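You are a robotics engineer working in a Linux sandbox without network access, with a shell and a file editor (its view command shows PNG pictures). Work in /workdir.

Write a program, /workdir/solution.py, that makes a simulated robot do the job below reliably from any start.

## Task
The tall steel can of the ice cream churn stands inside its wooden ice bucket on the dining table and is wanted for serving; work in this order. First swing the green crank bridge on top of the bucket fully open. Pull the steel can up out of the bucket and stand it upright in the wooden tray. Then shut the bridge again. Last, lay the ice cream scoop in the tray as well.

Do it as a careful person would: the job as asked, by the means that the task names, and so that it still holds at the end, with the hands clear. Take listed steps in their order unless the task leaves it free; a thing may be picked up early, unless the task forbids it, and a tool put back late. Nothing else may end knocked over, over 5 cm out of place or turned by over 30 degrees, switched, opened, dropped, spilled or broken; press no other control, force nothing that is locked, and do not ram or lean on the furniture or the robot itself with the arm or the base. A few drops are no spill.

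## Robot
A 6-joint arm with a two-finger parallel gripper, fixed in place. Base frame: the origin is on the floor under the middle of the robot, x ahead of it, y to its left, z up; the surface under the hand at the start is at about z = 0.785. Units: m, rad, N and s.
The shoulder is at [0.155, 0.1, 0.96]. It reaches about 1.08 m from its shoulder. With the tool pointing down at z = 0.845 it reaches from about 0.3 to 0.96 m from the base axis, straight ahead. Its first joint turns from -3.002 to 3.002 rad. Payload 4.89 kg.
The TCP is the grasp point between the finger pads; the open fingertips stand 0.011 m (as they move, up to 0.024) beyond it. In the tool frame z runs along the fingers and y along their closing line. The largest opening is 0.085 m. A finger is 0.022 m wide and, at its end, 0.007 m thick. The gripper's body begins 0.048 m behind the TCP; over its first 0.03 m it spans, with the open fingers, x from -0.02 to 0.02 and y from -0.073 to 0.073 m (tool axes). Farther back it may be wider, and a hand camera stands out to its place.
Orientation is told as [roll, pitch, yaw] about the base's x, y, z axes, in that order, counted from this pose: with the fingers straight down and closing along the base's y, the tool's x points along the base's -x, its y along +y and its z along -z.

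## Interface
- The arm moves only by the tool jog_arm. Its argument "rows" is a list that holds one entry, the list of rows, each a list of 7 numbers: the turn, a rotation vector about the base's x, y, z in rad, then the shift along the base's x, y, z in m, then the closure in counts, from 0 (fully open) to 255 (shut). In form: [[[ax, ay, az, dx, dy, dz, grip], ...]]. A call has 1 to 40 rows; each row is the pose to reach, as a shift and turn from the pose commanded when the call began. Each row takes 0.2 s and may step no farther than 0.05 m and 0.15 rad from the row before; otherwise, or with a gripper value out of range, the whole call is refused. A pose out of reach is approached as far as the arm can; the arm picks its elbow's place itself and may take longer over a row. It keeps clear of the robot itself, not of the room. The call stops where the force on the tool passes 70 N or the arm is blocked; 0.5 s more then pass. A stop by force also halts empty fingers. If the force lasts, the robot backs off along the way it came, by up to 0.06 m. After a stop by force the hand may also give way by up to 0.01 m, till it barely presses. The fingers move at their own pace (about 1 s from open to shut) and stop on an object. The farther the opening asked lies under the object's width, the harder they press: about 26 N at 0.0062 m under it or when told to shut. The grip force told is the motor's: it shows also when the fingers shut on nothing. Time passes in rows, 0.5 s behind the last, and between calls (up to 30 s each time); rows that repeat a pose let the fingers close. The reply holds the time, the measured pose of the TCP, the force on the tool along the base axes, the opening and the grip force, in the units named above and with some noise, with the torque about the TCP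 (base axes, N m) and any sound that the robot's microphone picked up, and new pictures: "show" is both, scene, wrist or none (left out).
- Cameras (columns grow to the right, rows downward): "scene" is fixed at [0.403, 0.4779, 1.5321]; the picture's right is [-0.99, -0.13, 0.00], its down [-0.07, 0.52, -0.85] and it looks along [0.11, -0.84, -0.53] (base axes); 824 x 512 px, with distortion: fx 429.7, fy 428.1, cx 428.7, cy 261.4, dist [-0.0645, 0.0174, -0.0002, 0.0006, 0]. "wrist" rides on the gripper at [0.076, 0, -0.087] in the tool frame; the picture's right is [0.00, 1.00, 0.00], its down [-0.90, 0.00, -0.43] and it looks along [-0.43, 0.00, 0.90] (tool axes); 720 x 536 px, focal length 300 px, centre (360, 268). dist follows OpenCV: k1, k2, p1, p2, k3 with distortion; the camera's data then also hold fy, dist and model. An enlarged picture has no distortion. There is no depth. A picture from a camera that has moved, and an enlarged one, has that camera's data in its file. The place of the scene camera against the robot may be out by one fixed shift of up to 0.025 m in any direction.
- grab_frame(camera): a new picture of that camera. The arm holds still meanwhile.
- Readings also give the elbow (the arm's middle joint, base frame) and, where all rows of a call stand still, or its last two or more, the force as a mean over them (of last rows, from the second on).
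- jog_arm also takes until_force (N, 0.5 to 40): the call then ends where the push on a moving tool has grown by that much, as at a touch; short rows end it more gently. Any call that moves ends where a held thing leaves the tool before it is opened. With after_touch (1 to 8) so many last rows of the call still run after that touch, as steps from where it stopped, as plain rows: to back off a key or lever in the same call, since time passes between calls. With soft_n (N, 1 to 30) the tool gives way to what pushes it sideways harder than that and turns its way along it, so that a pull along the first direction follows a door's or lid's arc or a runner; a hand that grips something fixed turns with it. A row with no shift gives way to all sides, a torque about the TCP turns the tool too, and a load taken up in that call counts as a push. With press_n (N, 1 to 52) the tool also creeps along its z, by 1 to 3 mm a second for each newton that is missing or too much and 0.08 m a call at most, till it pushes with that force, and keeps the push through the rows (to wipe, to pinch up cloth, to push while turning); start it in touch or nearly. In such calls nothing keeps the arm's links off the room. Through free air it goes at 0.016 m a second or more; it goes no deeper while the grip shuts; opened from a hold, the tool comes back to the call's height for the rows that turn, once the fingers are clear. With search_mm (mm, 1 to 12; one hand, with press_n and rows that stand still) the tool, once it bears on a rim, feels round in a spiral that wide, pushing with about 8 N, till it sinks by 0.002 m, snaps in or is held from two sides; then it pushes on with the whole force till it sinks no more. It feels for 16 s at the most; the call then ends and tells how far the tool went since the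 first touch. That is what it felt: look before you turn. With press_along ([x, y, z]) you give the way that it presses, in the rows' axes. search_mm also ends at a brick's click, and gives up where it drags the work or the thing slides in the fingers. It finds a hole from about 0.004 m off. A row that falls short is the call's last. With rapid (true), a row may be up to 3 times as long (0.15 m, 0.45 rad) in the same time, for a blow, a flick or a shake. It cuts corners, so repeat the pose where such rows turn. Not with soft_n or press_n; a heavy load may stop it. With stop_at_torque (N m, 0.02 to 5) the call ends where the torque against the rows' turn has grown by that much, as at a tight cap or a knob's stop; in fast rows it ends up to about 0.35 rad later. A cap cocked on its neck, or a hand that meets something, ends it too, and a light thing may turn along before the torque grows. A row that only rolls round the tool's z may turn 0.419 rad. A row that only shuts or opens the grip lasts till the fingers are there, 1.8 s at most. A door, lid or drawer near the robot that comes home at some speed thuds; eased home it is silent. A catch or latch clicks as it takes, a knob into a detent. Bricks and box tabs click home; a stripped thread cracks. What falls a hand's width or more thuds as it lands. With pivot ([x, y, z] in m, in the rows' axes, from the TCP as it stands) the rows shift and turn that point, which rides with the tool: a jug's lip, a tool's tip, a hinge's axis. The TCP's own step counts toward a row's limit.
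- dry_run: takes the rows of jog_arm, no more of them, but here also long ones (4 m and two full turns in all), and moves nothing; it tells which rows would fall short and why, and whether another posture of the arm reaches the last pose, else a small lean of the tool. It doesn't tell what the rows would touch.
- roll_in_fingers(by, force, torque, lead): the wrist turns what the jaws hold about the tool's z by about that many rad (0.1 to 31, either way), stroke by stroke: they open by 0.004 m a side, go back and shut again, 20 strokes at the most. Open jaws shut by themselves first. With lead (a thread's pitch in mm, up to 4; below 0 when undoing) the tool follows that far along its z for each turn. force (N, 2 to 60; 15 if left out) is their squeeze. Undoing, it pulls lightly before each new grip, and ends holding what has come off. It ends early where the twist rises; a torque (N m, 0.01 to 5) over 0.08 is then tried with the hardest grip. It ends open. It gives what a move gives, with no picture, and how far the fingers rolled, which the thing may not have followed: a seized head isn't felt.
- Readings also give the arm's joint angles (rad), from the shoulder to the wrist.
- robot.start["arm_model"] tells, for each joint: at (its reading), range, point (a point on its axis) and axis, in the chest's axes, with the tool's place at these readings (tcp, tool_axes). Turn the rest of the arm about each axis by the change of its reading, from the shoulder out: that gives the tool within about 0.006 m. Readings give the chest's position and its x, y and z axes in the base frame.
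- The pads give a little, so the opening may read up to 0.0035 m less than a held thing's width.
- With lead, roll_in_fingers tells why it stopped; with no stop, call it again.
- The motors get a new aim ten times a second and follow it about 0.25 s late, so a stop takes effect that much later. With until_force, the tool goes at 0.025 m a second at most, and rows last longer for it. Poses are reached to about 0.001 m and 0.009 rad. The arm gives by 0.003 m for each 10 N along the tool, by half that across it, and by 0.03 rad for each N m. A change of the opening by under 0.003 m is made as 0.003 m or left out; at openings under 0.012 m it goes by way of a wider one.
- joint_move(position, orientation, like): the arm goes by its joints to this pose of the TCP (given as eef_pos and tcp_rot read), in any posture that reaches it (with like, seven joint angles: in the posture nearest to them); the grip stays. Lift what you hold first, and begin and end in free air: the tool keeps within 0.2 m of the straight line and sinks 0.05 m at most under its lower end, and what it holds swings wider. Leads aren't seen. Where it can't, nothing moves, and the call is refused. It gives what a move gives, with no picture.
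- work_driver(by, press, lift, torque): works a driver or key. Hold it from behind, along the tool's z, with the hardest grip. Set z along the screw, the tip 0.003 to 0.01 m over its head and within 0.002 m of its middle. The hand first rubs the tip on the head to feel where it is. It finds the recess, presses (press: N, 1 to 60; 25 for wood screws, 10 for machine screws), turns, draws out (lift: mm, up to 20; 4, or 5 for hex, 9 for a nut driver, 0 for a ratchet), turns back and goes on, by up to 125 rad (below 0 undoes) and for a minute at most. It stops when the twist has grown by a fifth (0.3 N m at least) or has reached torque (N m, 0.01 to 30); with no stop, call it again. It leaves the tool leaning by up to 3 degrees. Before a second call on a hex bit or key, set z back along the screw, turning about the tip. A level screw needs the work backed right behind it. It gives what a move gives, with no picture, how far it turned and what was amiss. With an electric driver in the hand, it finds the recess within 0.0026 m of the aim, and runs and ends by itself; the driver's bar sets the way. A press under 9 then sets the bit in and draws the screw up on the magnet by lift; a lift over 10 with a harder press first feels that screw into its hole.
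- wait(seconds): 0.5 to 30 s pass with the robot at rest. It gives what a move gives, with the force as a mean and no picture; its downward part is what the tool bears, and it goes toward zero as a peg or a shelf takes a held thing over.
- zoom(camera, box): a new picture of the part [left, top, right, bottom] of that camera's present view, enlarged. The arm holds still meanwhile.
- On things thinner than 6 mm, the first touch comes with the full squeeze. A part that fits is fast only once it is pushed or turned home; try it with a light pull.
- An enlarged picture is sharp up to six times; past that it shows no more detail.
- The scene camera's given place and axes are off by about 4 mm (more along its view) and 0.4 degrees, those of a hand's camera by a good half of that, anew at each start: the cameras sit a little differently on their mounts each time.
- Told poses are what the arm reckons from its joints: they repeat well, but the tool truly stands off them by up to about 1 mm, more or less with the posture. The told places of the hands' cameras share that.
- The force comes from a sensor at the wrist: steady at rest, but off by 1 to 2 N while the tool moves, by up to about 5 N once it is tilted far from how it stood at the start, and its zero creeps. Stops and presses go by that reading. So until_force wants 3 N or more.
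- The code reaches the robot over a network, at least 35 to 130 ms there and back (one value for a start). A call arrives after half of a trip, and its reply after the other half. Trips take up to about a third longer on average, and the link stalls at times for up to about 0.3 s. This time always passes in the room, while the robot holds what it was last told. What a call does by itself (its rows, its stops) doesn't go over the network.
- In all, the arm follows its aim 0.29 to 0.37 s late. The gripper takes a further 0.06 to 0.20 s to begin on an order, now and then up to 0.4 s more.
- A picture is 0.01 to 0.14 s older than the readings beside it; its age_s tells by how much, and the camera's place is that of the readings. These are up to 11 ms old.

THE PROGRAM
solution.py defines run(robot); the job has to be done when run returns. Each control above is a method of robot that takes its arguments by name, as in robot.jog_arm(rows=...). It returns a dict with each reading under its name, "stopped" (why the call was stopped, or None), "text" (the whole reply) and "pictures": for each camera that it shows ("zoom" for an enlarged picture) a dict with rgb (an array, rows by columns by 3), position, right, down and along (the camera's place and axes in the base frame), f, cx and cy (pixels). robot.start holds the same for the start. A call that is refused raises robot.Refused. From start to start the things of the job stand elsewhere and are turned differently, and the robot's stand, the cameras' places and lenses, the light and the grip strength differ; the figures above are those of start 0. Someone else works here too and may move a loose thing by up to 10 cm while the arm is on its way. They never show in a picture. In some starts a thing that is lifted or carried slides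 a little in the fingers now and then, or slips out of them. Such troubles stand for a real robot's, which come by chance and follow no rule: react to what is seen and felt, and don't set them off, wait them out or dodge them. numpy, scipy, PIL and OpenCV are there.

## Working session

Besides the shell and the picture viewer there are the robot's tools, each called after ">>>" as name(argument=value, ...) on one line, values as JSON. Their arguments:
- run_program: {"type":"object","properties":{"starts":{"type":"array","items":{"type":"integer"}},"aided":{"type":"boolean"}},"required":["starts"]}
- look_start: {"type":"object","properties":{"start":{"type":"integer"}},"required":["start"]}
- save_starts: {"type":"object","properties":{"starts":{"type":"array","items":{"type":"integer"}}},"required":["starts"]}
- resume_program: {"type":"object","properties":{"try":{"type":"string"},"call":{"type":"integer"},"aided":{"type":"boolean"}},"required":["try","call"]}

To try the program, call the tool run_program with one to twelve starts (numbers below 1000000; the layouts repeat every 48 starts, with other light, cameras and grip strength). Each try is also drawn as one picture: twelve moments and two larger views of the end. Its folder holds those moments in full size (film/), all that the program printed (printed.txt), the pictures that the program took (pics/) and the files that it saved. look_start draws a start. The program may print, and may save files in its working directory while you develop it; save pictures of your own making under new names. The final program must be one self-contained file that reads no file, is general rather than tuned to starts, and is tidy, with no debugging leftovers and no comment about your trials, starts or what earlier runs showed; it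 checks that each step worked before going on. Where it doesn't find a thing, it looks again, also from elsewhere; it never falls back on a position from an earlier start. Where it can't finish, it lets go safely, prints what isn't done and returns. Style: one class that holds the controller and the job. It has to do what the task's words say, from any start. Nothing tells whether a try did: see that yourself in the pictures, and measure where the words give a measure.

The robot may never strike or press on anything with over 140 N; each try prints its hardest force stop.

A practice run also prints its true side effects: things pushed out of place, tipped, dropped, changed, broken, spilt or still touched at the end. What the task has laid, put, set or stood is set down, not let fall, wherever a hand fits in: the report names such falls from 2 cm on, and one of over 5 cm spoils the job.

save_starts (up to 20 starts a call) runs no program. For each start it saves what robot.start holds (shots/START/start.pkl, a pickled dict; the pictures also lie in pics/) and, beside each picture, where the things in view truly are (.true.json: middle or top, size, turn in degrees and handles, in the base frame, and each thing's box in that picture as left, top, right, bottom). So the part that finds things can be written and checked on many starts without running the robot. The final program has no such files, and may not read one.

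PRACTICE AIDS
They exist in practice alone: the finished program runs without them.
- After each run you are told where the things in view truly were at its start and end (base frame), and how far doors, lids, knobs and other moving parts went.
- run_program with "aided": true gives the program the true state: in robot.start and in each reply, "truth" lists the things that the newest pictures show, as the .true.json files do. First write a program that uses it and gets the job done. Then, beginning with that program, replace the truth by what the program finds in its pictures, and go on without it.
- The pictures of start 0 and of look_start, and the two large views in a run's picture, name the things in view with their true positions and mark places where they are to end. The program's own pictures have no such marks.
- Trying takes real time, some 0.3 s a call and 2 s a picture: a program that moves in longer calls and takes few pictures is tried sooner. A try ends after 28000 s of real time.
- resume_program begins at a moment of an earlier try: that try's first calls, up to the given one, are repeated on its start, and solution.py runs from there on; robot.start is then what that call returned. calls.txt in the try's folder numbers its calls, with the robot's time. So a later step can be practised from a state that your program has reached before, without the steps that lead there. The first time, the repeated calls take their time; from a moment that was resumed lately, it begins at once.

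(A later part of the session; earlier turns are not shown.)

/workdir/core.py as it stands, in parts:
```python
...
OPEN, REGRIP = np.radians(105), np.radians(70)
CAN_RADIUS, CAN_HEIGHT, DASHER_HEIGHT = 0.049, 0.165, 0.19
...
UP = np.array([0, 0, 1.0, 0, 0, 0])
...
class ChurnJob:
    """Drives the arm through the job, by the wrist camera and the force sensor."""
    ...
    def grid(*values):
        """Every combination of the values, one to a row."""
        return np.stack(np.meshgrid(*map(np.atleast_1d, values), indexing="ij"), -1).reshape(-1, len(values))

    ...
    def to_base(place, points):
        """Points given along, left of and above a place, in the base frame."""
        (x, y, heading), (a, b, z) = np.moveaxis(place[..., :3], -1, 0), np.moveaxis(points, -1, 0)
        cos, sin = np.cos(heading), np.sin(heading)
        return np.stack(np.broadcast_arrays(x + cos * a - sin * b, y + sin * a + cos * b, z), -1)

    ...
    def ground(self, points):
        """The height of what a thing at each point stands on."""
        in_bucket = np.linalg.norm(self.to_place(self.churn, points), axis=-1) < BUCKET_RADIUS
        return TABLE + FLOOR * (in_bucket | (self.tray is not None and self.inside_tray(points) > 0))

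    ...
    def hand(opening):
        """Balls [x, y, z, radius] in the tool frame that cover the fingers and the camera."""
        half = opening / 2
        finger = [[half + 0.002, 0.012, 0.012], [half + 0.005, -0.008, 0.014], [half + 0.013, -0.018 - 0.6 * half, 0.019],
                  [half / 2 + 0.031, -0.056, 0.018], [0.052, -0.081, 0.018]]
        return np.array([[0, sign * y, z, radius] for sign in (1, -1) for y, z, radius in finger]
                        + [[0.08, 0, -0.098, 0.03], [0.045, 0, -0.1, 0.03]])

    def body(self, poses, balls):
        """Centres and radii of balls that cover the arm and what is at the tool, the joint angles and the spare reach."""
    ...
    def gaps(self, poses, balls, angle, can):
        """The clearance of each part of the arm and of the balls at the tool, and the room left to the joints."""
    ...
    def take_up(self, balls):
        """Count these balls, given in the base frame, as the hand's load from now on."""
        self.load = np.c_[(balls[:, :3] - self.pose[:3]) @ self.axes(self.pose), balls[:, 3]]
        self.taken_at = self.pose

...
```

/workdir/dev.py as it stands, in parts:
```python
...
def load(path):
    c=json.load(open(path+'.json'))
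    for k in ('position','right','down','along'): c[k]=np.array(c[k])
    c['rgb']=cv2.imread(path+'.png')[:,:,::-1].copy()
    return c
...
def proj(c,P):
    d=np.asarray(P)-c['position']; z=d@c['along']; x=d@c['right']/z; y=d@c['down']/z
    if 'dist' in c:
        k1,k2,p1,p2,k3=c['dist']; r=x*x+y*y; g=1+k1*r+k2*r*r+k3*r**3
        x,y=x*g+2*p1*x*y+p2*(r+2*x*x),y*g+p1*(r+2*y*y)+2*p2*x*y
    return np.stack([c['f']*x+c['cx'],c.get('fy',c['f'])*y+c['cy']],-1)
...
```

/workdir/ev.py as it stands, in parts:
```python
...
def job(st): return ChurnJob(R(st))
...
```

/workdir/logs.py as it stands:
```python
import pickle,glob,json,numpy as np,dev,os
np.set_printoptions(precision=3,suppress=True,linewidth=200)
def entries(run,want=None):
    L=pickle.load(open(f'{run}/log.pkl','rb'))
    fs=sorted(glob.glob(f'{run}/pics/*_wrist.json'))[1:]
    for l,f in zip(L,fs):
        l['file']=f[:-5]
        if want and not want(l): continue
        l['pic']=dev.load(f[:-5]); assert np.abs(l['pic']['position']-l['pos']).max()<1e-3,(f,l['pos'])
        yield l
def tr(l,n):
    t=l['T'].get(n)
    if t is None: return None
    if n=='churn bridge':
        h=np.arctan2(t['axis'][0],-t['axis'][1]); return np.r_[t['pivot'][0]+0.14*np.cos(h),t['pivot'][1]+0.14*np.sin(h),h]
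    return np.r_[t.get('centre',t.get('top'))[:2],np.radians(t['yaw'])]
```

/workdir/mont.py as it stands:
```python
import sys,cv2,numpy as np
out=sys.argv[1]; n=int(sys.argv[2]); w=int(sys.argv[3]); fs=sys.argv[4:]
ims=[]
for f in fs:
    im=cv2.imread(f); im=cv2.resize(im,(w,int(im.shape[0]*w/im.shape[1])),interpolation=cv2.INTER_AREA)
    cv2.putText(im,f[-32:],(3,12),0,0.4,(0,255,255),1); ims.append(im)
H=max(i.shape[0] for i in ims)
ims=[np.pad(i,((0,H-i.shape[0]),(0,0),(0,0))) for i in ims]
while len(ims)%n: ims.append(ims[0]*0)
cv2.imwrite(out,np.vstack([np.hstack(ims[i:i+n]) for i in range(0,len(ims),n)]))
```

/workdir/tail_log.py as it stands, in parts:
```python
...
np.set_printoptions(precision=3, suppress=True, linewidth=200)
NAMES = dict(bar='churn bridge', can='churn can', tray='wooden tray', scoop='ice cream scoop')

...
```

View /workdir/m1.png

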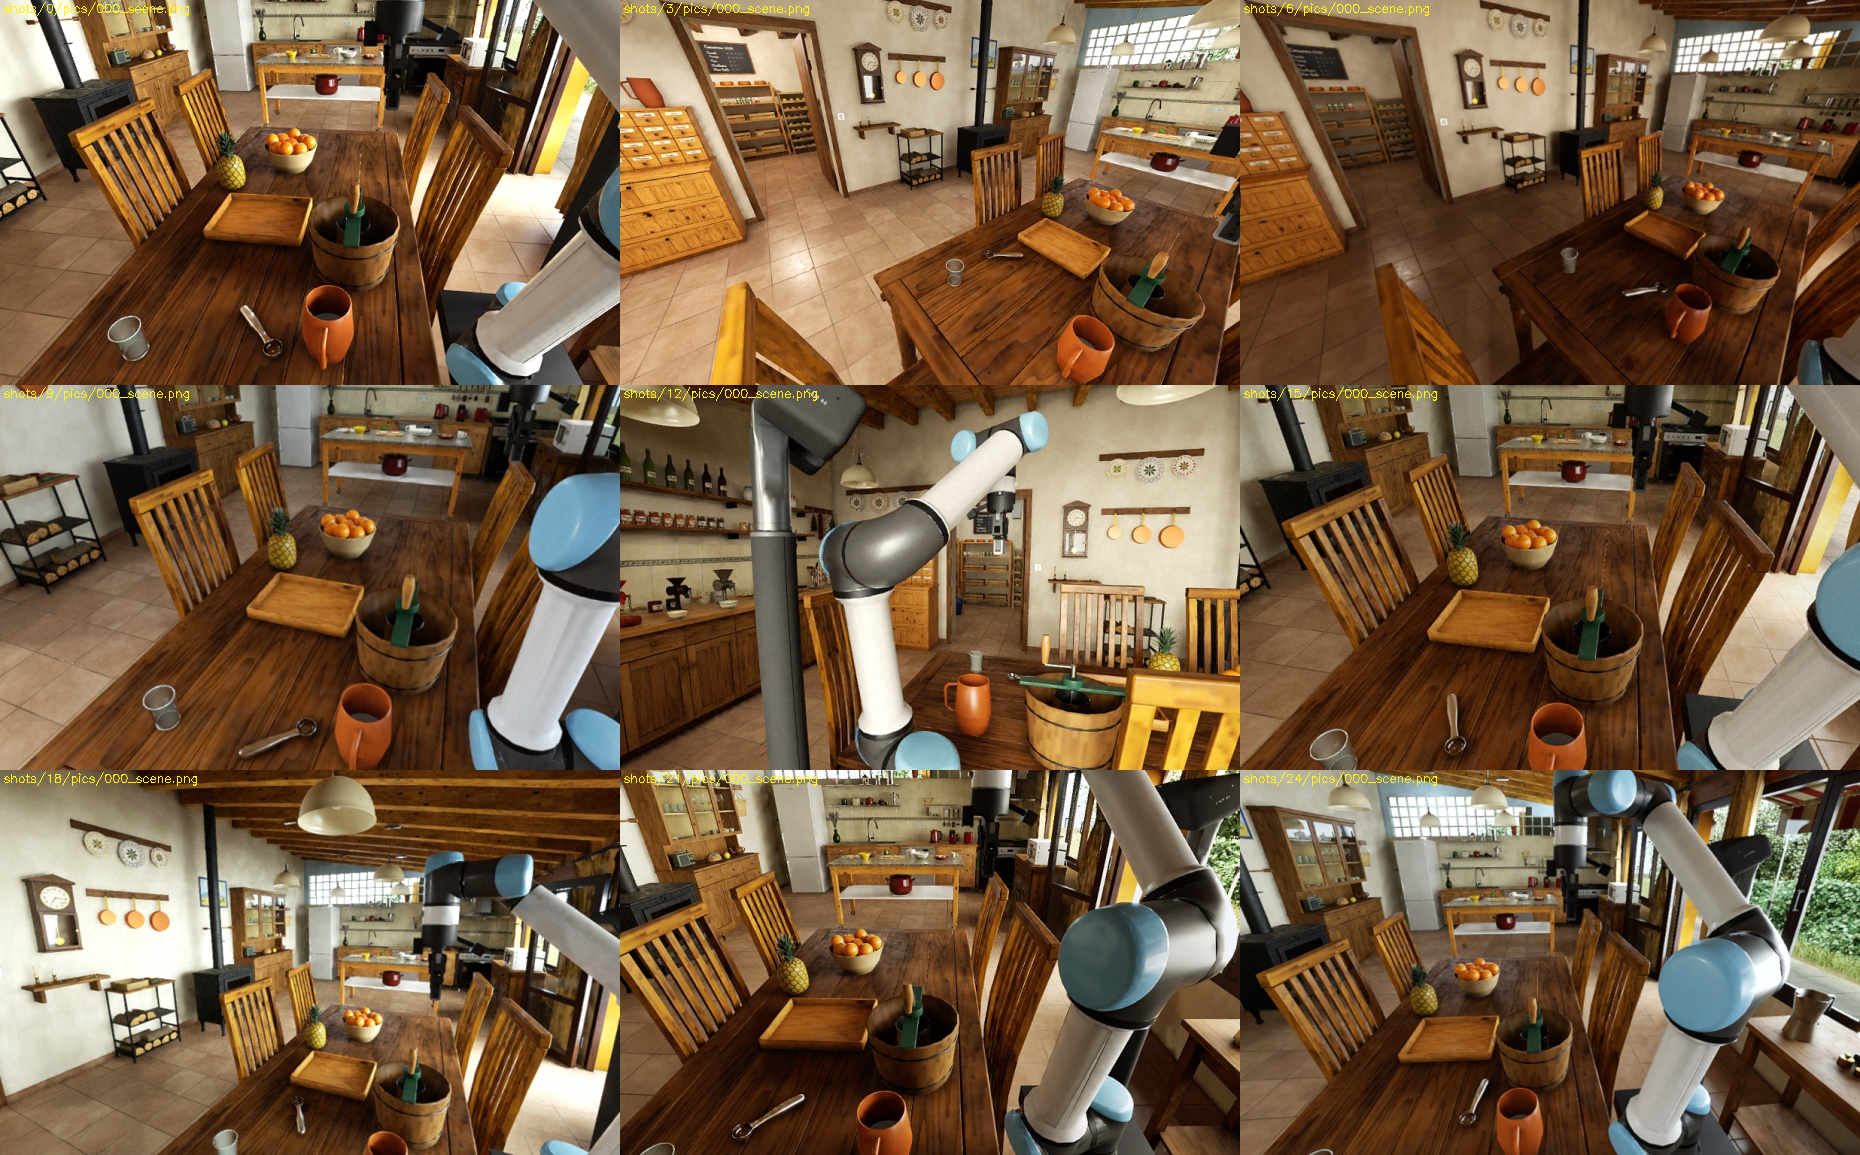

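```bash
cd /workdir && ls runs/015_start36/film | head -20; python - <<'E'
import json,numpy as np,dev,cv2
np.set_printoptions(precision=3,suppress=True)
# which scene cameras see the point (-0.05,-0.2,1.55)?
for s in range(50):
    c=dev.load(f'/workdir/shots/{s}/pics/000_scene'); P=np.array([-0.05,-0.2,1.55]); p=dev.proj(c,P)
    if (P-c['position'])@c['along']>0 and 0<p[0]<824 and 0<p[1]<512: print(s,c['position'],p)
E
```

```text
00_0s.png
01_5s.png
02_13s.png
03_20s.png
04_28s.png
05_39s.png
06_46s.png
07_54s.png
08_61s.png
09_67s.png
10_78s.png
11_83s.png
2 [0.218 0.626 1.536] [546.012  73.651]
8 [0.392 0.479 1.533] [513.584  68.85 ]
11 [0.394 0.476 1.536] [588.311  76.965]
12 [ 0.212 -0.475  1.383] [220.371  11.907]
20 [0.216 0.626 1.536] [497.678  87.948]
21 [0.4   0.476 1.534] [751.133  40.877]
22 [0.229 0.627 1.536] [819.457  69.746]
24 [0.398 0.476 1.536] [637.431 108.016]
26 [0.388 0.483 1.53 ] [414.324  29.185]
29 [0.397 0.625 1.381] [604.015  84.658]
33 [0.395 0.479 1.532] [586.384  20.056]
36 [0.395 0.478 1.533] [585.49   59.632]
39 [0.401 0.476 1.536] [773.459  62.621]
46 [0.393 0.478 1.533] [562.029   2.421]
```

```bash
cd /workdir && python mont.py m1.png 2 824 shots/{12,26,29,2}/pics/000_scene.png runs/015_start36/film/{03_20s,05_39s}.png
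```

```text
(no output)
```

View /workdir/m1.png

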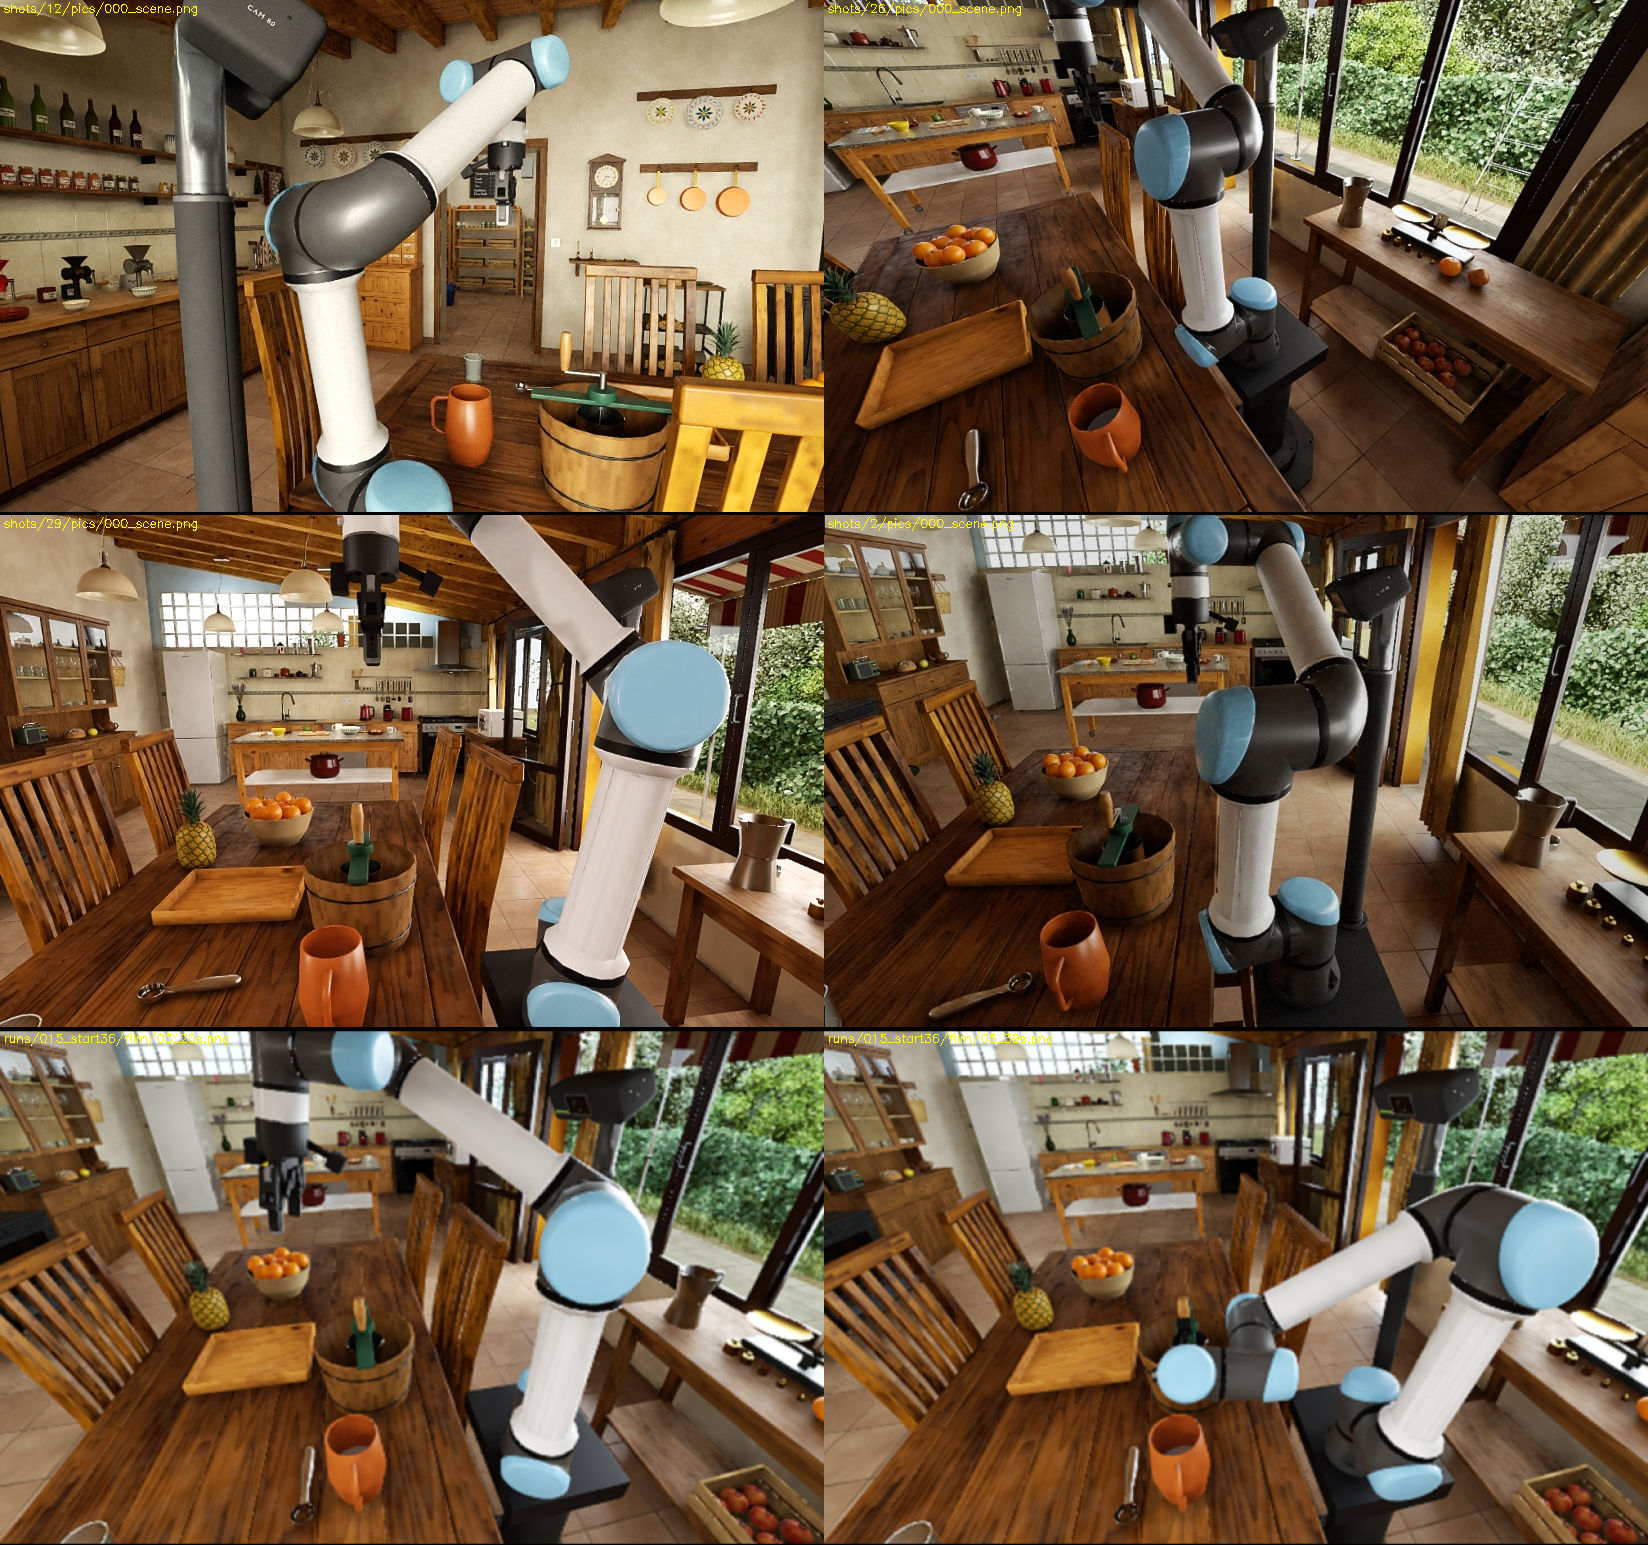

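```bash
cd /workdir && python - <<'E'
import json,numpy as np,dev,cv2
np.set_printoptions(precision=3,suppress=True)
C={s:dev.load(f'/workdir/shots/{s}/pics/000_scene') for s in (12,26,2,36,29)}
def T(**k): print(dev.tri([(C[int(s[1:])]['position'],dev.ray(C[int(s[1:])],p)) for s,p in k.items()]))
T(s12=(203,197),s26=(1263-824,103),s2=(1380-824,668-515))   # mast collar
T(s12=(230,0),s26=(1247-824,33),s2=(1367-824,593-515),s36=(603,1097-1031))  # head
T(s26=(1212-824,35),s2=(1327-824,597-515),s36=(553,1100-1031))  # head front-left
T(s12=(322,35),s26=(1212-824,35),s2=(1327-824,597-515),s36=(553,1100-1031))  # head front-left
T(s12=(255,118),s26=(1245-824,58),s2=(1360-824,621-515),s36=(600,1125-1031))  # head low
E
```

```text
(array([-0.091, -0.182,  1.403]), [np.float64(0.004621848342797397), np.float64(0.011528233461896508), np.float64(0.013106451453350858)])
(array([-0.054, -0.18 ,  1.548]), [np.float64(0.019788224404277525), np.float64(0.005909477099901176), np.float64(0.01574012209792994), np.float64(0.019742230023939263)])
(array([ 0.039, -0.156,  1.535]), [np.float64(0.0034854244752734595), np.float64(0.0006065307574263896), np.float64(0.002941946366052081)])
(array([ 0.031, -0.172,  1.534]), [np.float64(0.004177186689552857), np.float64(0.00491077428553732), np.float64(0.004116415173674441), np.float64(0.0017713528960633302)])
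(array([-0.044, -0.158,  1.49 ]), [np.float64(0.0185639977338417), np.float64(0.009562262777509245), np.float64(0.020333514797060862), np.float64(0.018277816768032716)])
```

```bash
cd /workdir && for s in 35 40; do cut -c1-200 runs/014_start$s/trace.txt | head -32; echo; done; cat > t16.py <<'E'
import sys; from ev import *
import matplotlib; matplotlib.use('Agg'); import matplotlib.pyplot as plt
runs=sys.argv[1:]
fig,ax=plt.subplots(2,len(runs),figsize=(8*len(runs),14),squeeze=False)
for k,r in enumerate(runs):
    c=np.load(r+'/cloud.npy'); L=pickle.load(open(r+'/log.pkl','rb')); ch=tr(L[-1],'churn bridge')
    o=np.argsort(c[:,2]); c=c[o]
    a=ax[0,k]; a.scatter(c[:,0],c[:,1],c=c[:,2],s=8,cmap='jet',vmin=0.8,vmax=1.5); a.set_xlim(-0.3,1.2); a.set_ylim(-0.9,0.9); a.set_aspect(1); a.add_patch(plt.Circle(ch[:2],0.125,fill=False)); a.plot(0.06,0,'k*'); a.set_title(r); a.grid()
    P=np.array([l['pos'] for l in L]); a.plot(P[:,0],P[:,1],'k+')
    a=ax[1,k]; m=(np.abs(c[:,1])<0.9); a.scatter(c[m,0],c[m,2],c=c[m,1],s=8,cmap='jet'); a.set_xlim(-0.3,1.2); a.set_ylim(0.7,1.7); a.set_aspect(1); a.grid();a.plot(P[:,0],P[:,2],'k+')
plt.tight_layout(); plt.savefig('m1.png',dpi=70)
E
python t16.py runs/014_start35 runs/014_start40 runs/014_start5 2>&1 | tail -3
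```

```text
    0 find bar ['survey', 'run'] [ 0.346  0.43  -0.006  0.   ] err 4.3 0.3 -0.3 extra 0.000 vis 1.00 q 0.83
    9 find fingertips ['calibrate', 'survey'] [-0.001 -0.001  0.    -0.001]  vis 3.00 q 0.88
   24 find bar ['survey', 'run'] [ 0.346  0.432 -0.002  0.   ] err 3.6 -1.6 -0.1 extra 0.000 vis 2.00 q 0.82
   33 find bar ['locate_churn', 'survey'] [ 0.347  0.431 -0.001  0.   ] err 3.3 -0.9 -0.1 extra 0.000 vis 2.00 q 0.77
   33 find tray ['survey', 'run'] [0.553 0.79  1.573 0.   ] err -0.3 2.9 0.1 extra 0.000 vis 1.73 q 0.83
   33 find scoop ['survey', 'run'] [0.196 0.97  0.098 0.   ] err 2.3 -5.1 169.6 extra 0.000 vis 1.89 q 0.90
   41 find bar ['swing_bridge', 'open_bridge'] [0.35  0.43  3.141 0.   ] err -0.5 -0.1 -0.1 extra 0.000 vis 0.80 q 0.51
   50 holds True ['lead_bar'] 0.04 22.6 [-2.8, -0.2, 0.4]
   57 holds True ['lead_bar'] 0.04 23.0 [-1.8, 4.2, 0.0]
   65 holds True ['lead_bar'] 0.04 22.3 [-2.5, 0.3, 0.1]
   68 holds True ['lead_bar'] 0.04 22.7 [-6.0, 0.0, 2.6]
   82 stop ['look_at', 'locate_bridge', 'open_bridge'] err [-0.28   0.091 -0.068] [1.1, 0.2, 0.0] 0.0851 time_s: 82.2
eef_pos: [0.0918, 0.374, 1.2903]
tcp_rot: [0.002, 0.263, -0.351]
contact_force: [1.1, 0.2, 0.0]
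f
   83 find bar ['locate_bridge', 'open_bridge'] [0.348 0.426 3.188 0.753] err 1.9 4.3 2.7 extra -1.079 vis 0.55 q 0.90
   83 find bar ['locate_bridge', 'open_bridge'] [0.348 0.425 3.181 0.753] err 1.9 4.7 2.3 extra -1.079 vis 0.50 q 0.90
   94 find bar ['swing_bridge', 'open_bridge'] NONE err -69.3 4.7 2.3 extra -1.079 vis 0.00 q 0.00
   94 no route ['look_at', 'locate_bridge'] [0.249 0.29  1.336 4.081 0.    0.555]
   98 stop ['look_at', 'locate_bridge', 'open_bridge'] err [ 0.004  0.084 -0.005] [-1.7, 0.0, -0.1] 0.0851 time_s: 97.5
eef_pos: [0.1672, 0.3827, 1.263]
tcp_rot: [0.0, 0.471, 3.101]
contact_force: [-1.7, 0.0, -0.1]
ft
   98 find bar ['locate_bridge', 'open_bridge'] [0.406 0.421 3.238 0.754] err -56.2 8.9 5.5 extra -1.079 vis 0.85 q 0.61
   98 find bar ['locate_bridge', 'open_bridge'] [0.406 0.421 3.238 0.754] err -56.2 8.9 5.5 extra -1.079 vis 0.85 q 0.61
  103 find bar ['swing_bridge', 'open_bridge'] NONE err -123.7 7.0 5.5 extra -1.079 vis 0.00 q 0.00
  103 no route ['look_at', 'locate_bridge'] [0.267 0.207 1.228 4.138 0.    1.005]
  103 no route ['look_at', 'locate_bridge'] [0.257 0.192 1.185 4.138 0.    1.155]
  103 no route ['look_at', 'locate_bridge'] [0.251 0.182 1.139 4.138 0.    1.305]
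  103 no route ['look_at', 'locate_bridge'] [0.315 0.281 1.336 4.138 0.    0.555]

    0 find bar ['survey', 'run'] [ 0.549  0.34  -0.785  0.   ] err 3.0 1.7 0.0 extra 0.000 vis 0.82 q 0.90
    8 find fingertips ['calibrate', 'survey'] [-0.003  0.002  0.     0.003]  vis 3.00 q 0.97
   25 find bar ['survey', 'run'] [ 0.547  0.341 -0.786  0.   ] err 4.6 2.3 -0.0 extra 0.000 vis 2.00 q 0.87
   34 find bar ['locate_churn', 'survey'] [ 0.55   0.342 -0.78   0.   ] err 4.0 -0.5 0.3 extra 0.000 vis 1.90 q 0.77
   34 find tray ['survey', 'run'] [0.948 0.455 0.792 0.   ] err -1.2 -1.6 0.4 extra 0.000 vis 1.85 q 0.77
   34 find scoop ['survey', 'run'] [ 0.679  0.594 -1.361  0.   ] err -8.9 0.5 -2.0 extra 0.000 vis 1.43 q 0.95
   42 find bar ['swing_bridge', 'open_bridge'] [0.553 0.342 2.361 0.   ] err 1.9 -2.7 0.3 extra 0.000 vis 0.85 q 0.43
   51 holds True ['lead_bar'] 0.04 32.4 [-7.6, -1.4, -0.7]
   58 holds True ['lead_bar'] 0.04 32.9 [-6.9, -2.5, 1.8]
   67 holds True ['lead_bar'] 0.04 32.9 [-5.8, -4.3, 0.4]
   71 holds True ['lead_bar'] 0.04 32.9 [2.6, 2.0, 4.7]
   85 find bar ['locate_bridge', 'open_bridge'] [0.555 0.339 2.373 1.837] err -0.1 -1.8 -0.2 extra 0.004 vis 2.00 q 0.89
   85 find bar ['locate_bridge', 'open_bridge'] [0.556 0.34  2.366 1.833] err -0.4 -2.8 -0.6 extra 0.000 vis 2.00 q 0.89
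   93 find can ['locate_can', 'serve_can'] [ 0.556  0.338  2.366 -0.005] err -1.1 1.6 -0.0 extra -0.005 vis 2.00 q 0.93
  100 find can ['take_can', 'serve_can'] [ 0.556  0.338  2.366 -0.001] err -1.1 1.6 -0.0 extra -0.001 vis 0.48 q 0.99
  106 find can ['take_can', 'serve_can'] [0.556 0.339 2.366 0.001] err -1.9 0.8 -0.0 extra 0.001 vis 0.60 q 1.00
  108 holds True ['take_can'] 0.0072 32.7 [-1.8, -0.6, -0.2]
  113 holds True ['carry'] 0.0072 32.6 [-1.1, 0.2, -3.1]
  113 no route ['carry', 'serve_can'] [0.91  0.561 1.036 3.403 0.    0.698]
  113 holds True ['carry'] 0.0072 32.6 [-1.1, 0.2, -3.1]
  113 no route ['carry', 'serve_can'] [0.91  0.561 1.036 3.403 0.    0.698]
  113 holds True ['carry'] 0.0072 32.6 [-1.1, 0.2, -3.1]
  113 no route ['carry', 'serve_can'] [0.91  0.561 1.036 3.403 0.    0.698]
  113 holds True ['carry'] 0.0072 32.6 [-1.1, 0.2, -3.1]
  113 no route ['carry', 'serve_can'] [0.91  0.561 1.036 3.403 0.    0.698]
  113 holds True ['carry'] 0.0072 32.6 [-1.1, 0.2, -3.1]
  113 no route ['carry', 'serve_can'] [0.91  0.561 1.036 3.403 0.    0.698]
  113 holds True ['carry'] 0.0072 32.6 [-1.1, 0.2, -3.1]
  113 no route ['carry', 'serve_can'] [0.91  0.561 1.036 3.403 0.    0.698]
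  128 stop ['feel', 'let_go', 'run'] err [ 0.   -0.    0.02] [-1.3, 0.2, -2.6] 0.0072 stopped in row 17: the force on the tool changed by as much as was asked; the commanded pose now lies on the r
  128 release width 0.0072 z 0.9559 [-1.3, 0.2, -2.6]

    import matplotlib; matplotlib.use('Agg'); import matplotlib.pyplot as plt
    ^^^^^^^^^^^^^^^^^
ModuleNotFoundError: No module named 'matplotlib'
```

```bash
cd /workdir && cat > t16.py <<'E'
import sys; from ev import *
runs=sys.argv[1:]; ims=[]
for k,r in enumerate(runs):
    c=np.load(r+'/cloud.npy'); L=pickle.load(open(r+'/log.pkl','rb')); ch=tr(L[-1],'churn bridge')
    c=c[np.argsort(c[:,2])]; S=400
    top=np.full((int(1.9*S),int(1.6*S),3),255,np.uint8); side=np.full((int(1.0*S),int(1.6*S),3),255,np.uint8)
    f=lambda p:(int((p[0]+0.3)*S),int((1.0-p[1])*S)); g=lambda p:(int((p[0]+0.3)*S),int((1.7-p[2])*S))
    for x in np.arange(-0.2,1.3,0.2): cv2.line(top,f([x,-1]),f([x,1]),(220,220,220)); cv2.line(side,g([x,0,0]),g([x,0,2]),(220,220,220))
    for y in np.arange(-0.8,1.7,0.2): cv2.line(top,f([-1,y]),f([2,y]),(220,220,220)); cv2.line(side,g([-1,0,y]),g([2,0,y]),(220,220,220))
    col=cv2.applyColorMap(np.clip((c[:,2]-0.8)/0.7*255,0,255).astype(np.uint8)[:,None],cv2.COLORMAP_JET)[:,0].tolist()
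    for p,k in zip(c,col): cv2.circle(top,f(p),2,k,-1); cv2.circle(side,g(p),2,k,-1)
    cv2.circle(top,f(ch),int(0.125*S),(0,0,0)); cv2.circle(top,f([0.06,0]),8,(0,0,0),2); cv2.putText(top,r,(5,15),0,0.5,(0,0,0))
    t=tr(L[-1],'wooden tray'); cv2.polylines(top,[np.array([f(p) for p in ChurnJob.to_base(t,np.array([[1,1,0],[1,-1,0],[-1,-1,0],[-1,1,0]])*[.175,.13,0])])],True,(0,0,0))
    ims.append(np.r_[top,side])
cv2.imwrite('m1.png',np.concatenate(ims,1))
E
python t16.py runs/014_start35 runs/014_start40 runs/014_start5 2>&1 | tail -3
```

```text
(no output)
```

View /workdir/m1.png

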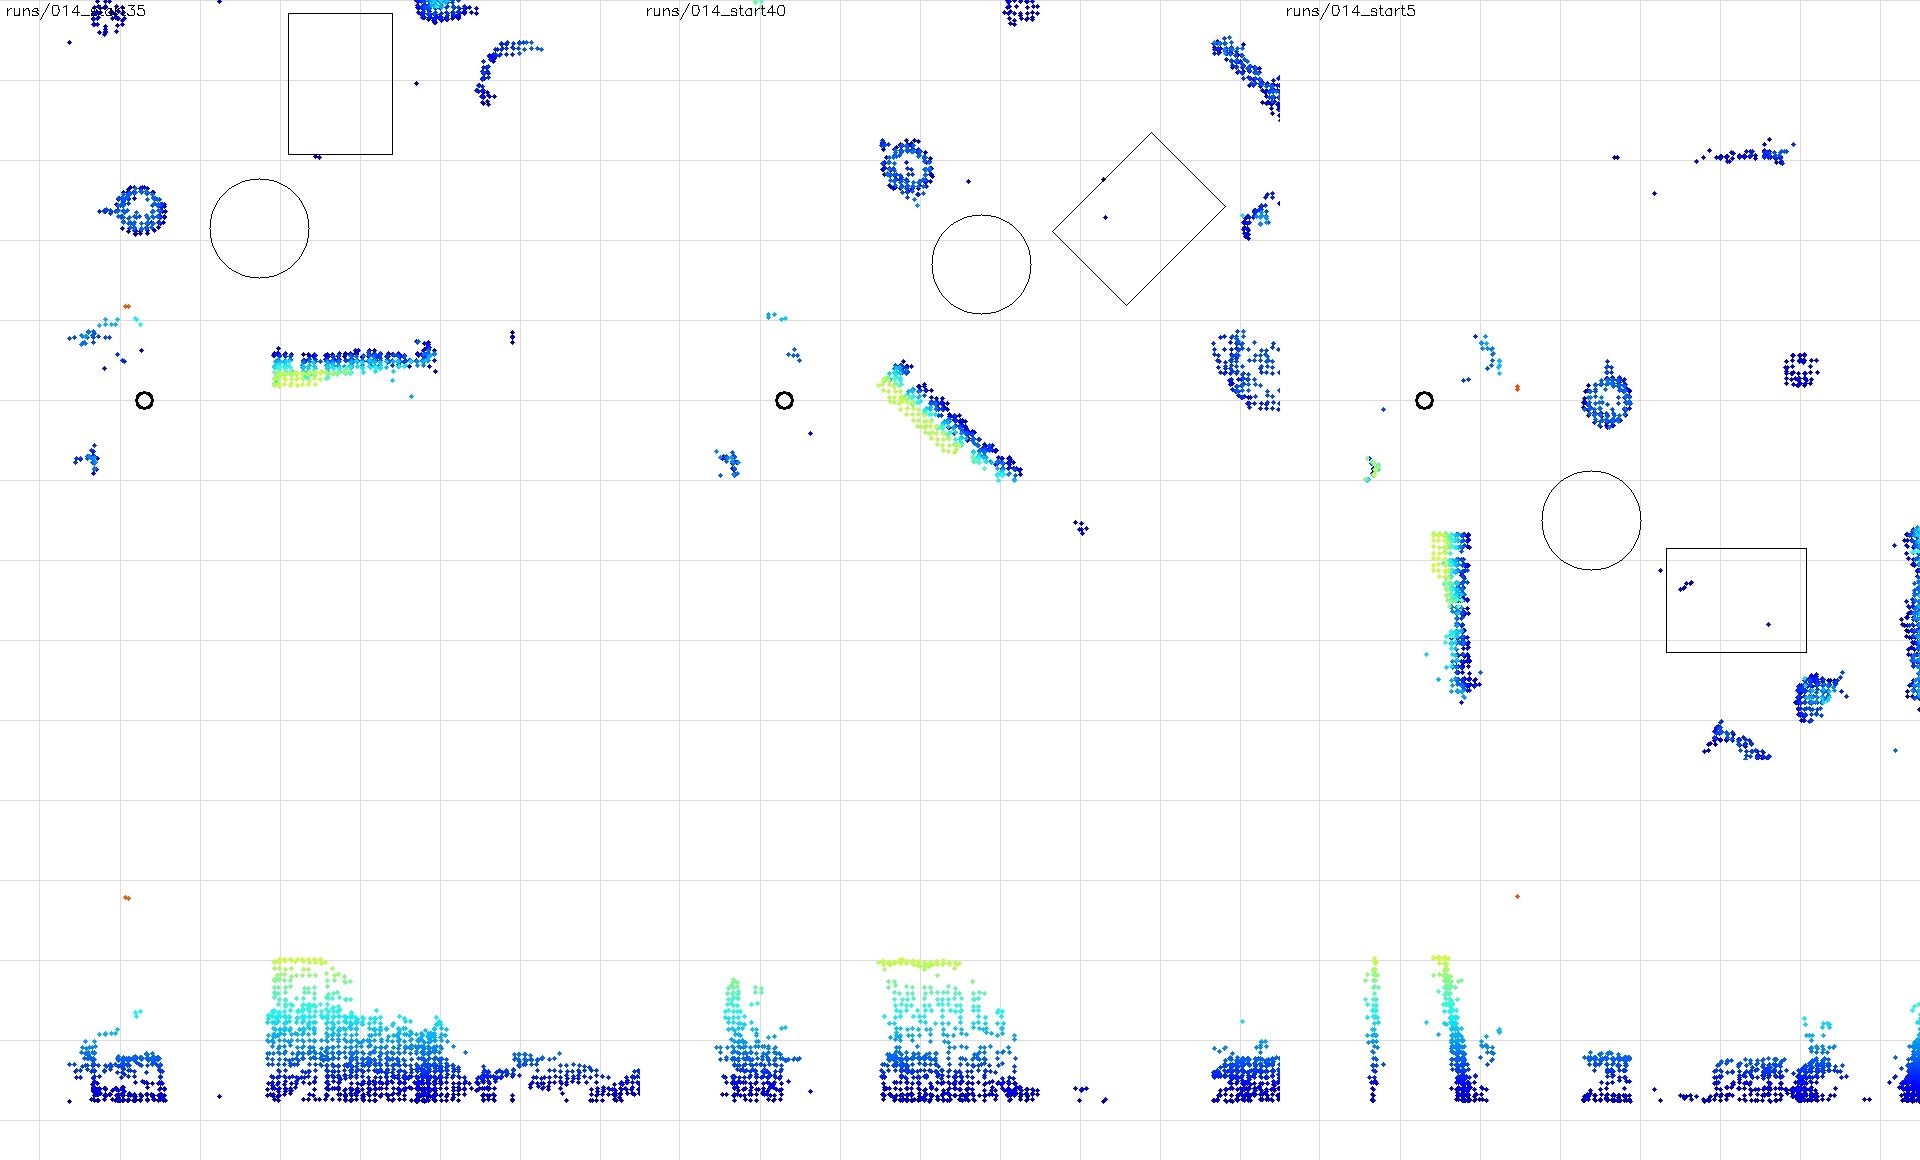

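```bash
cd /workdir && cat > t15.py <<'E'
from ev import *
j=job(35)
L=pickle.load(open('runs/014_start35/log.pkl','rb'))
for l in L:
    if 'locate_bridge' in l['who']:
        print(l['time'],l['pose'],l['reading']['joint angles'])
        pts,rad,jo,sp=j.body(l['pose'][None],j.hand(0.085))
        d=np.linalg.norm(pts[0]-[-0.03,-0.18,1.55],axis=1)-rad; e=np.linalg.norm(pts[0,:,:2]-[-0.09,-0.18],axis=1)-rad
        print('   head',d.min(),d.argmin(),'post',e.min(),e.argmin(),pts[0,e.argmin()])
j=job(40); L=pickle.load(open('runs/014_start40/log.pkl','rb')); l=L[-1]
c=np.load('runs/014_start40/cloud.npy'); j.obstacles=cKDTree(c); j.churn=l['churn']; j.tray=l['tray']; j.angle=OPEN; j.pose=l['pose']
j.take_up(j.grid(*l['can'][:2], j.ground(l['can'])+np.r_[0.02:0.146:4j], CAN_RADIUS + 0.005))
for p in ([0.91,0.561,1.036,3.403,0,0.698],l['pose']+0.23*UP):
    g=j.gaps(np.array([p]),np.r_[j.hand(0.0),j.load],OPEN,None)[0]; print(g.min(),g.argmin(),len(g), g[-16:])
E
python t15.py
```

```text
83.1 [ 0.092  0.374  1.29  -0.352  0.002  0.263] [0.941, -0.283, 0.0, 1.424, 1.07, 1.318, 1.283]
   head 0.1498855633060531 8 post 0.059565328200092284 8 [-0.026 -0.084  1.368]
98.4 [0.167 0.383 1.263 3.101 0.    0.471] [1.223, -0.276, 0.0, 1.604, 1.48, 2.019, -1.913]
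   head 0.14383023801274808 8 post 0.048368885732883414 9 [-0.058 -0.081  1.369]
106.8 [0.276 0.409 1.235 3.238 0.    0.119] [0.833, -0.134, 0.0, 1.485, 1.442, 1.648, -2.412]
   head 0.1744370099098073 8 post 0.12486567057663067 8 [ 0.008 -0.028  1.381]
112.0 [0.201 0.505 1.346 2.938 0.    0.705] [1.342, 0.131, 0.0, 1.056, 1.213, 2.274, -1.611]
   head 0.24926306646464913 8 post 0.16096130481290835 0 [-0.074  0.031  0.96 ]
114.5 [0.189 0.447 1.346 2.938 0.    0.705] [1.339, -0.014, 0.0, 1.213, 1.227, 2.274, -1.616]
   head 0.1977998279210728 8 post 0.1497890055698248 9 [-0.022  0.014  1.385]
118.8 [0.189 0.447 1.346 2.938 0.    0.705] [1.339, -0.014, 0.0, 1.213, 1.227, 2.274, -1.616]
   head 0.1977998279210728 8 post 0.1497890055698248 9 [-0.022  0.014  1.385]
122.7 [0.189 0.447 1.346 2.938 0.    0.705] [1.339, -0.014, 0.0, 1.213, 1.227, 2.274, -1.616]
   head 0.1977998279210728 8 post 0.1497890055698248 9 [-0.022  0.014  1.385]
126.8 [0.189 0.447 1.346 2.938 0.    0.705] [1.339, -0.014, 0.0, 1.213, 1.227, 2.274, -1.616]
   head 0.1977998279210728 8 post 0.1497890055698248 9 [-0.022  0.014  1.385]
-0.0016576754926352147 2 61 [0.303 0.276 0.036 0.072 0.109 0.148 0.163 0.013 0.62  0.191 0.061 0.653 0.221 0.021 0.014 0.778]
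0.023749999999999993 52 61 [0.199 0.219 0.073 0.096 0.104 0.114 0.092 0.024 0.578 0.431 0.348 0.699 0.098 0.247 0.395 0.402]
```

```bash
cd /workdir && cat ed.py && cat fake.py && cat all.sh
```

```text
s=open('core.py').read()
def rep(a,b):
    global s
    assert s.count(a)>=1,a
    s=s.replace(a,b)
def section(start,end,new):
    global s
    a=s.index(start); b=s.index(end,a); s=s[:a]+new+s[b:]
def save(): open('core.py','w').write(s)
"""kinematic fake robot: checks plans against the true obstacles"""
import sys,time,pickle,numpy as np, inspect
import dev,kin,core
from core import *
np.set_printoptions(precision=3,suppress=True,linewidth=200)
class Fake:
    class Refused(Exception): pass
    def __init__(s,st): s.start=pickle.load(open(f'shots/{st}/start.pkl','rb'))
def true_obst(P):
    seg,cyl=kin.seg,kin.cyl
    return {'jug':cyl(P,np.array([0.04,0.32]),0.062,0.96),'glass':cyl(P,np.array([0.52,0.38]),0.04,0.88),'pine':cyl(P,np.array([0.53,-0.5]),0.06,1.05),
       'chair':np.min([seg(P,np.array([v,-0.055,z]),np.array([v,-0.42,z])) for v,z in ((-0.385,1.18),(-0.36,1.12),(-0.33,1.05),(-0.3,0.98))],0)-0.025}
G=ChurnJob.grid(np.r_[-0.5:0.7:0.008],np.r_[-0.65:0.5:0.008],np.r_[0.85:1.25:0.008]); d=np.min(list(true_obst(G).values()),0); G=G[(d<0.001)&(d>-0.004)]
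G=G[np.unique(np.floor(G/0.015)@[1e6,1e3,1],return_index=True)[1]]
class J(ChurnJob):
    def setup(s,st,dsc=(0,0,0),dcan=(0,0),dtray=(0,0,0)):
        s.st=st; T=dev.truth(st); s.o,s.M=dev.frame(st)
        s.T=dict(churn=np.r_[s.o[:2],np.arctan2(s.M[1,1],s.M[1,0])],tray=np.r_[T['wooden tray']['top'][:2],np.radians(T['wooden tray']['yaw'])]+dtray,
            scoop=np.r_[T['ice cream scoop']['centre'][:2],np.radians(T['ice cream scoop']['yaw'])]+dsc,can=np.r_[s.o[:2]+dcan,0])
        s.worst={}; s.rows=0; s.notes=[]; s.path=[]
    def move(s,poses,opening=None,step=0.03,settle=2,**o):
        if opening is not None: s.opening=opening
        path=[s.pose]
        for p in map(s.unwound,np.atleast_2d(poses)):
            n=int(max(np.linalg.norm((p-path[-1])[:3]),np.abs((p-path[-1])[3:]).sum()/4)/0.01)+1
            s.rows+=n*0.01/step
            path+=list(np.linspace(path[-1],p,n+1)[1:])
        path=np.array(path); s.pose=path[-1]; s.path.append(path)
        st=[];f=sys._getframe(1)
        while f and len(st)<6: st.append(f.f_code.co_name); f=f.f_back
        who='/'.join(x for x in st[:4] if x not in('look_from','run','one'))
        q,spare,links=s.posture(path); balls=np.r_[s.hand(max(s.opening,0.01)),s.load]
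        pts=np.concatenate([s.shoulder+np.linspace(a,b,2*c,axis=1) for a,b,_,c in links]+[path[:,None,:3]+balls[:,:3]@s.axes(path).transpose(0,2,1)],1)
        rad=np.concatenate([np.full(2*c,r) for _,_,r,c in links]+[balls[:,3]])
        def note(k,v):
            if v<s.worst.get(k,(9,))[0]: s.worst[k]=(v,who)
        for k,d in true_obst((pts-s.o)@s.M.T).items(): note(k,(d-rad).min())
        note('reach',spare.min()); note('joint',np.minimum(q-s.limits[:,0],s.limits[:,1]-q)[:,[0,1,3,4,5]].min())
        g=s.gaps(path,balls,s.angle,s.can if st[0]=='travel' or 'scoop' in ''.join(st) else None)
        note('camera',g[:,-10].min())
        if 'bridge' not in ''.join(st[:2])+'' and 'lead_bar' not in st or st[0]=='travel':
            note('arm',g[:,:35].min())
            if st[0]=='travel': note('hand',g[:,35:-10].min())
            else: note('hand2',g[:,35:45].min())
        s.reading=dict(s.reading,eef_pos=s.pose[:3])
        return not (o.get('until_force') in (9,4))
    def travel(s,*a,**k):
        ok=super().travel(*a,**k)
        if not ok: s.notes.append('NOWAY '+'/'.join(f.function for f in inspect.stack()[1:4]))
        return ok
    def holds(s,a,b): return s.opening==0
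    def release(s,opening,shift=0):
        left=s.pose[:3]+s.axes(s.pose)@s.load[:,:3].mean(0); s.pose=s.pose+0.012*UP
        if opening==CAN_OPENING: s.T['can']=left; s.notes.append('can@%s pitch %.0f'%((s.M@(left-s.o))[:2],np.degrees(s.pose[5])))
        else:
            s.T['scoop']=np.r_[left[:2],s.pose[3]+s.scoop[2]-s.taken_at[3]]
            s.notes.append('scoop@%s %.0f flip %d rp %s pickroll %.0f along %.3f'%((s.M@(left-s.o))[:2],np.degrees(s.T['scoop'][2]-s.churn[2]+np.pi/2)%360,np.cos(s.scoop[2]-s.taken_at[3])<0,np.degrees(s.pose[4:]).round(),np.degrees(s.taken_at[4]),s.to_place(s.scoop,s.taken_at)[0]))
        return super().release(opening,shift)
    def measure_depth(s,p): s.obstacles=cKDTree(s.o+G@s.M)
    def picture(s): return None
    def develop(s,p): return None
    def calibrate(s,p): pass
    def sample(s,p,layer,pts): return np.array([[0.],[1.]])
    def find(s,p,thing,*a,**k): return np.r_[s.T['churn'],s.angle] if thing=='bar' else np.r_[s.T[thing],0]
    def let_go(s):
        import traceback; s.notes.append('FAILED '+'/'.join(f.name for f in traceback.extract_tb(sys.exc_info()[2])))
def one(st,**kw):
    t=time.time(); r=Fake(st); j=J(r); r.job=j; j.setup(st,**kw)
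    import io,contextlib
    with contextlib.redirect_stdout(io.StringIO()) as f: j.run()
    lim=dict(reach=0.002,joint=0.05,hand2=0.008,camera=0.005)
    print(st,'%.0fs rows %d'%(time.time()-t,j.rows),'; '.join(j.notes),'|',' '.join('%s=%.3f(%s)'%(k,*v) for k,v in j.worst.items() if v[0]<lim.get(k,0.016)),flush=True)
    return j
if __name__=='__main__':
    for st in map(int,sys.argv[1:]): one(st)
export OMP_NUM_THREADS=1 OPENBLAS_NUM_THREADS=1
python $1 $(seq 0 2 47) > o1.txt 2>&1 &
python $1 $(seq 1 2 47) > o2.txt 2>&1
wait
cat o1.txt o2.txt | sort -n
```

```bash
cd /workdir && cat > solution.py <<'E'
import numpy as np
from scipy.spatial.transform import Rotation
def run(robot):
    print(robot.start['text'])
    for total in (-3.3,-3.45,-3.7,2.3,2.6,3.5):
        a=np.linspace(0,total,30)[1:]
        rv=Rotation.from_rotvec(np.outer(a,[0,0,1])).as_rotvec()
        r=robot.dry_run(rows=[[[*v,0,0,0,0] for v in rv.tolist()]])
        print(total,'wrapped', r['text'][:200], {k:v for k,v in r.items() if k not in ('text','truth')})
        print(total,'plain', robot.dry_run(rows=[[[0,0,v,0,0,0,0] for v in a.tolist()]])['text'][:200])
    for total in (-4.3,4.3):
        a=np.linspace(0,total,30)[1:]
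        rv=Rotation.from_rotvec(np.outer(a,[0,0,1])).as_rotvec()
        print(total,'wrapped', robot.dry_run(rows=[[[*v,0,0,0,0] for v in rv.tolist()]])['text'][:200])
E
```

```text
(no output)
```

>>> resume_program(try="014_start36", call=3, aided=true)

```text
start 36: the program ran to its end; ended at 8 s after 14 calls; force stops 0; side effects: none; picture: runs/016_start36/film.png
truly, at the start (base frame, m): churn bridge middle [0.43, -0.299, 0.998], turned to -0.0 degrees (shut 0.0, open 105.0); churn can middle [0.43, -0.3, 0.876], turned 180.0 degrees; wooden tray top [0.79, -0.5, 0.794], turned 180.0 degrees; ice cream scoop middle [0.588, -0.017, 0.798], turned 89.0 degrees
truly, at the end (base frame, m): churn bridge middle [0.43, -0.299, 0.998], turned to -0.0 degrees (shut 0.0, open 105.0); churn can middle [0.43, -0.3, 0.876], turned 180.0 degrees; wooden tray top [0.79, -0.5, 0.794], turned 180.0 degrees; ice cream scoop middle [0.588, -0.017, 0.798], turned 89.0 degrees; churn crank middle [0.43, -0.244, 1.076], turned to 0.0 degrees (shut 0.0, open 360.0)
truly, parts that move: churn bridge turns from 0 (shut) to 105 (open) degrees: -0 at the start, -0 to -0 on the way, -0 at the end; churn crank turns from 0 (shut) to 360 (open) degrees: 0 at the start, 0 to 0 on the way, 0 at the end
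lder); short by 0.002 m and 0.314 rad; another posture of the arm reaches the last pose) {'stopped': None, 'would fall short': 'row 28, 29 (row 28: joint 6 at its end (1 is at the shoulder); short by 0.002 m and 0.314 rad; another posture of the arm reaches the last pose)', 'pictures': {}}
-3.3 plain every row is in reach
-3.45 wrapped would fall short: row 27, 28, 29 (row 27: joint 6 at its end (1 is at the shoulder); short by 0.002 m and 0.297 rad; another posture of the arm reaches the last pose) {'stopped': None, 'would fall short': 'row 27, 28, 29 (row 27: joint 6 at its end (1 is at the shoulder); short by 0.002 m and 0.297 rad; another posture of the arm reaches the last pose)', 'pictures': {}}
-3.45 plain every row is in reach
-3.7 wrapped would fall short: row 25, 26, 27 (row 25: joint 6 at its end (1 is at the shoulder); short by 0.002 m and 0.314 rad; another posture of the arm reaches the last pose) {'stopped': None, 'would fall short': 'row 25, 26, 27 (row 25: joint 6 at its end (1 is at the shoulder); short by 0.002 m and 0.314 rad; another posture of the arm reaches the last pose)', 'pictures': {}}
-3.7 plain would fall short: row 28, 29 (row 28: joint 6 at its end (1 is at the shoulder); short by 0.002 m and 0.175 rad; another posture of the arm reaches the last pose)
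2.3 wrapped every row is in reach {'stopped': None, 'every row is in reach': '', 'pictures': {}}
2.3 plain every row is in reach
2.6 wrapped every row is in reach {'stopped': None, 'every row is in reach': '', 'pictures': {}}
2.6 plain every row is in reach
3.5 wrapped would fall short: row 24, 25, 26, 27 (row 24: joint 6 at its end (1 is at the shoulder); short by 0.001 m and 0.122 rad; another posture of the arm reaches the last pose) {'stopped': None, 'would fall short': 'row 24, 25, 26, 27 (row 24: joint 6 at its end (1 is at the shoulder); short by 0.001 m and 0.122 rad; another posture of the arm reaches the last pose)', 'pictures': {}}
3.5 plain would fall short: row 24, 25, 26, 27, 28, 29 (row 24: joint 6 at its end (1 is at the shoulder); short by 0.001 m and 0.122 rad; another posture of the arm reaches the last pose)
-4.3 wrapped would fall short: row 22, 23 (row 22: joint 6 at its end (1 is at the shoulder); short by 0.001 m and 0.262 rad; another posture of the arm reaches the last pose)
4.3 wrapped would fall short: row 20, 21, 22 (row 20: joint 6 at its end (1 is at the shoulder); short by 0.002 m and 0.192 rad; another posture of the arm reaches the last pose)
```

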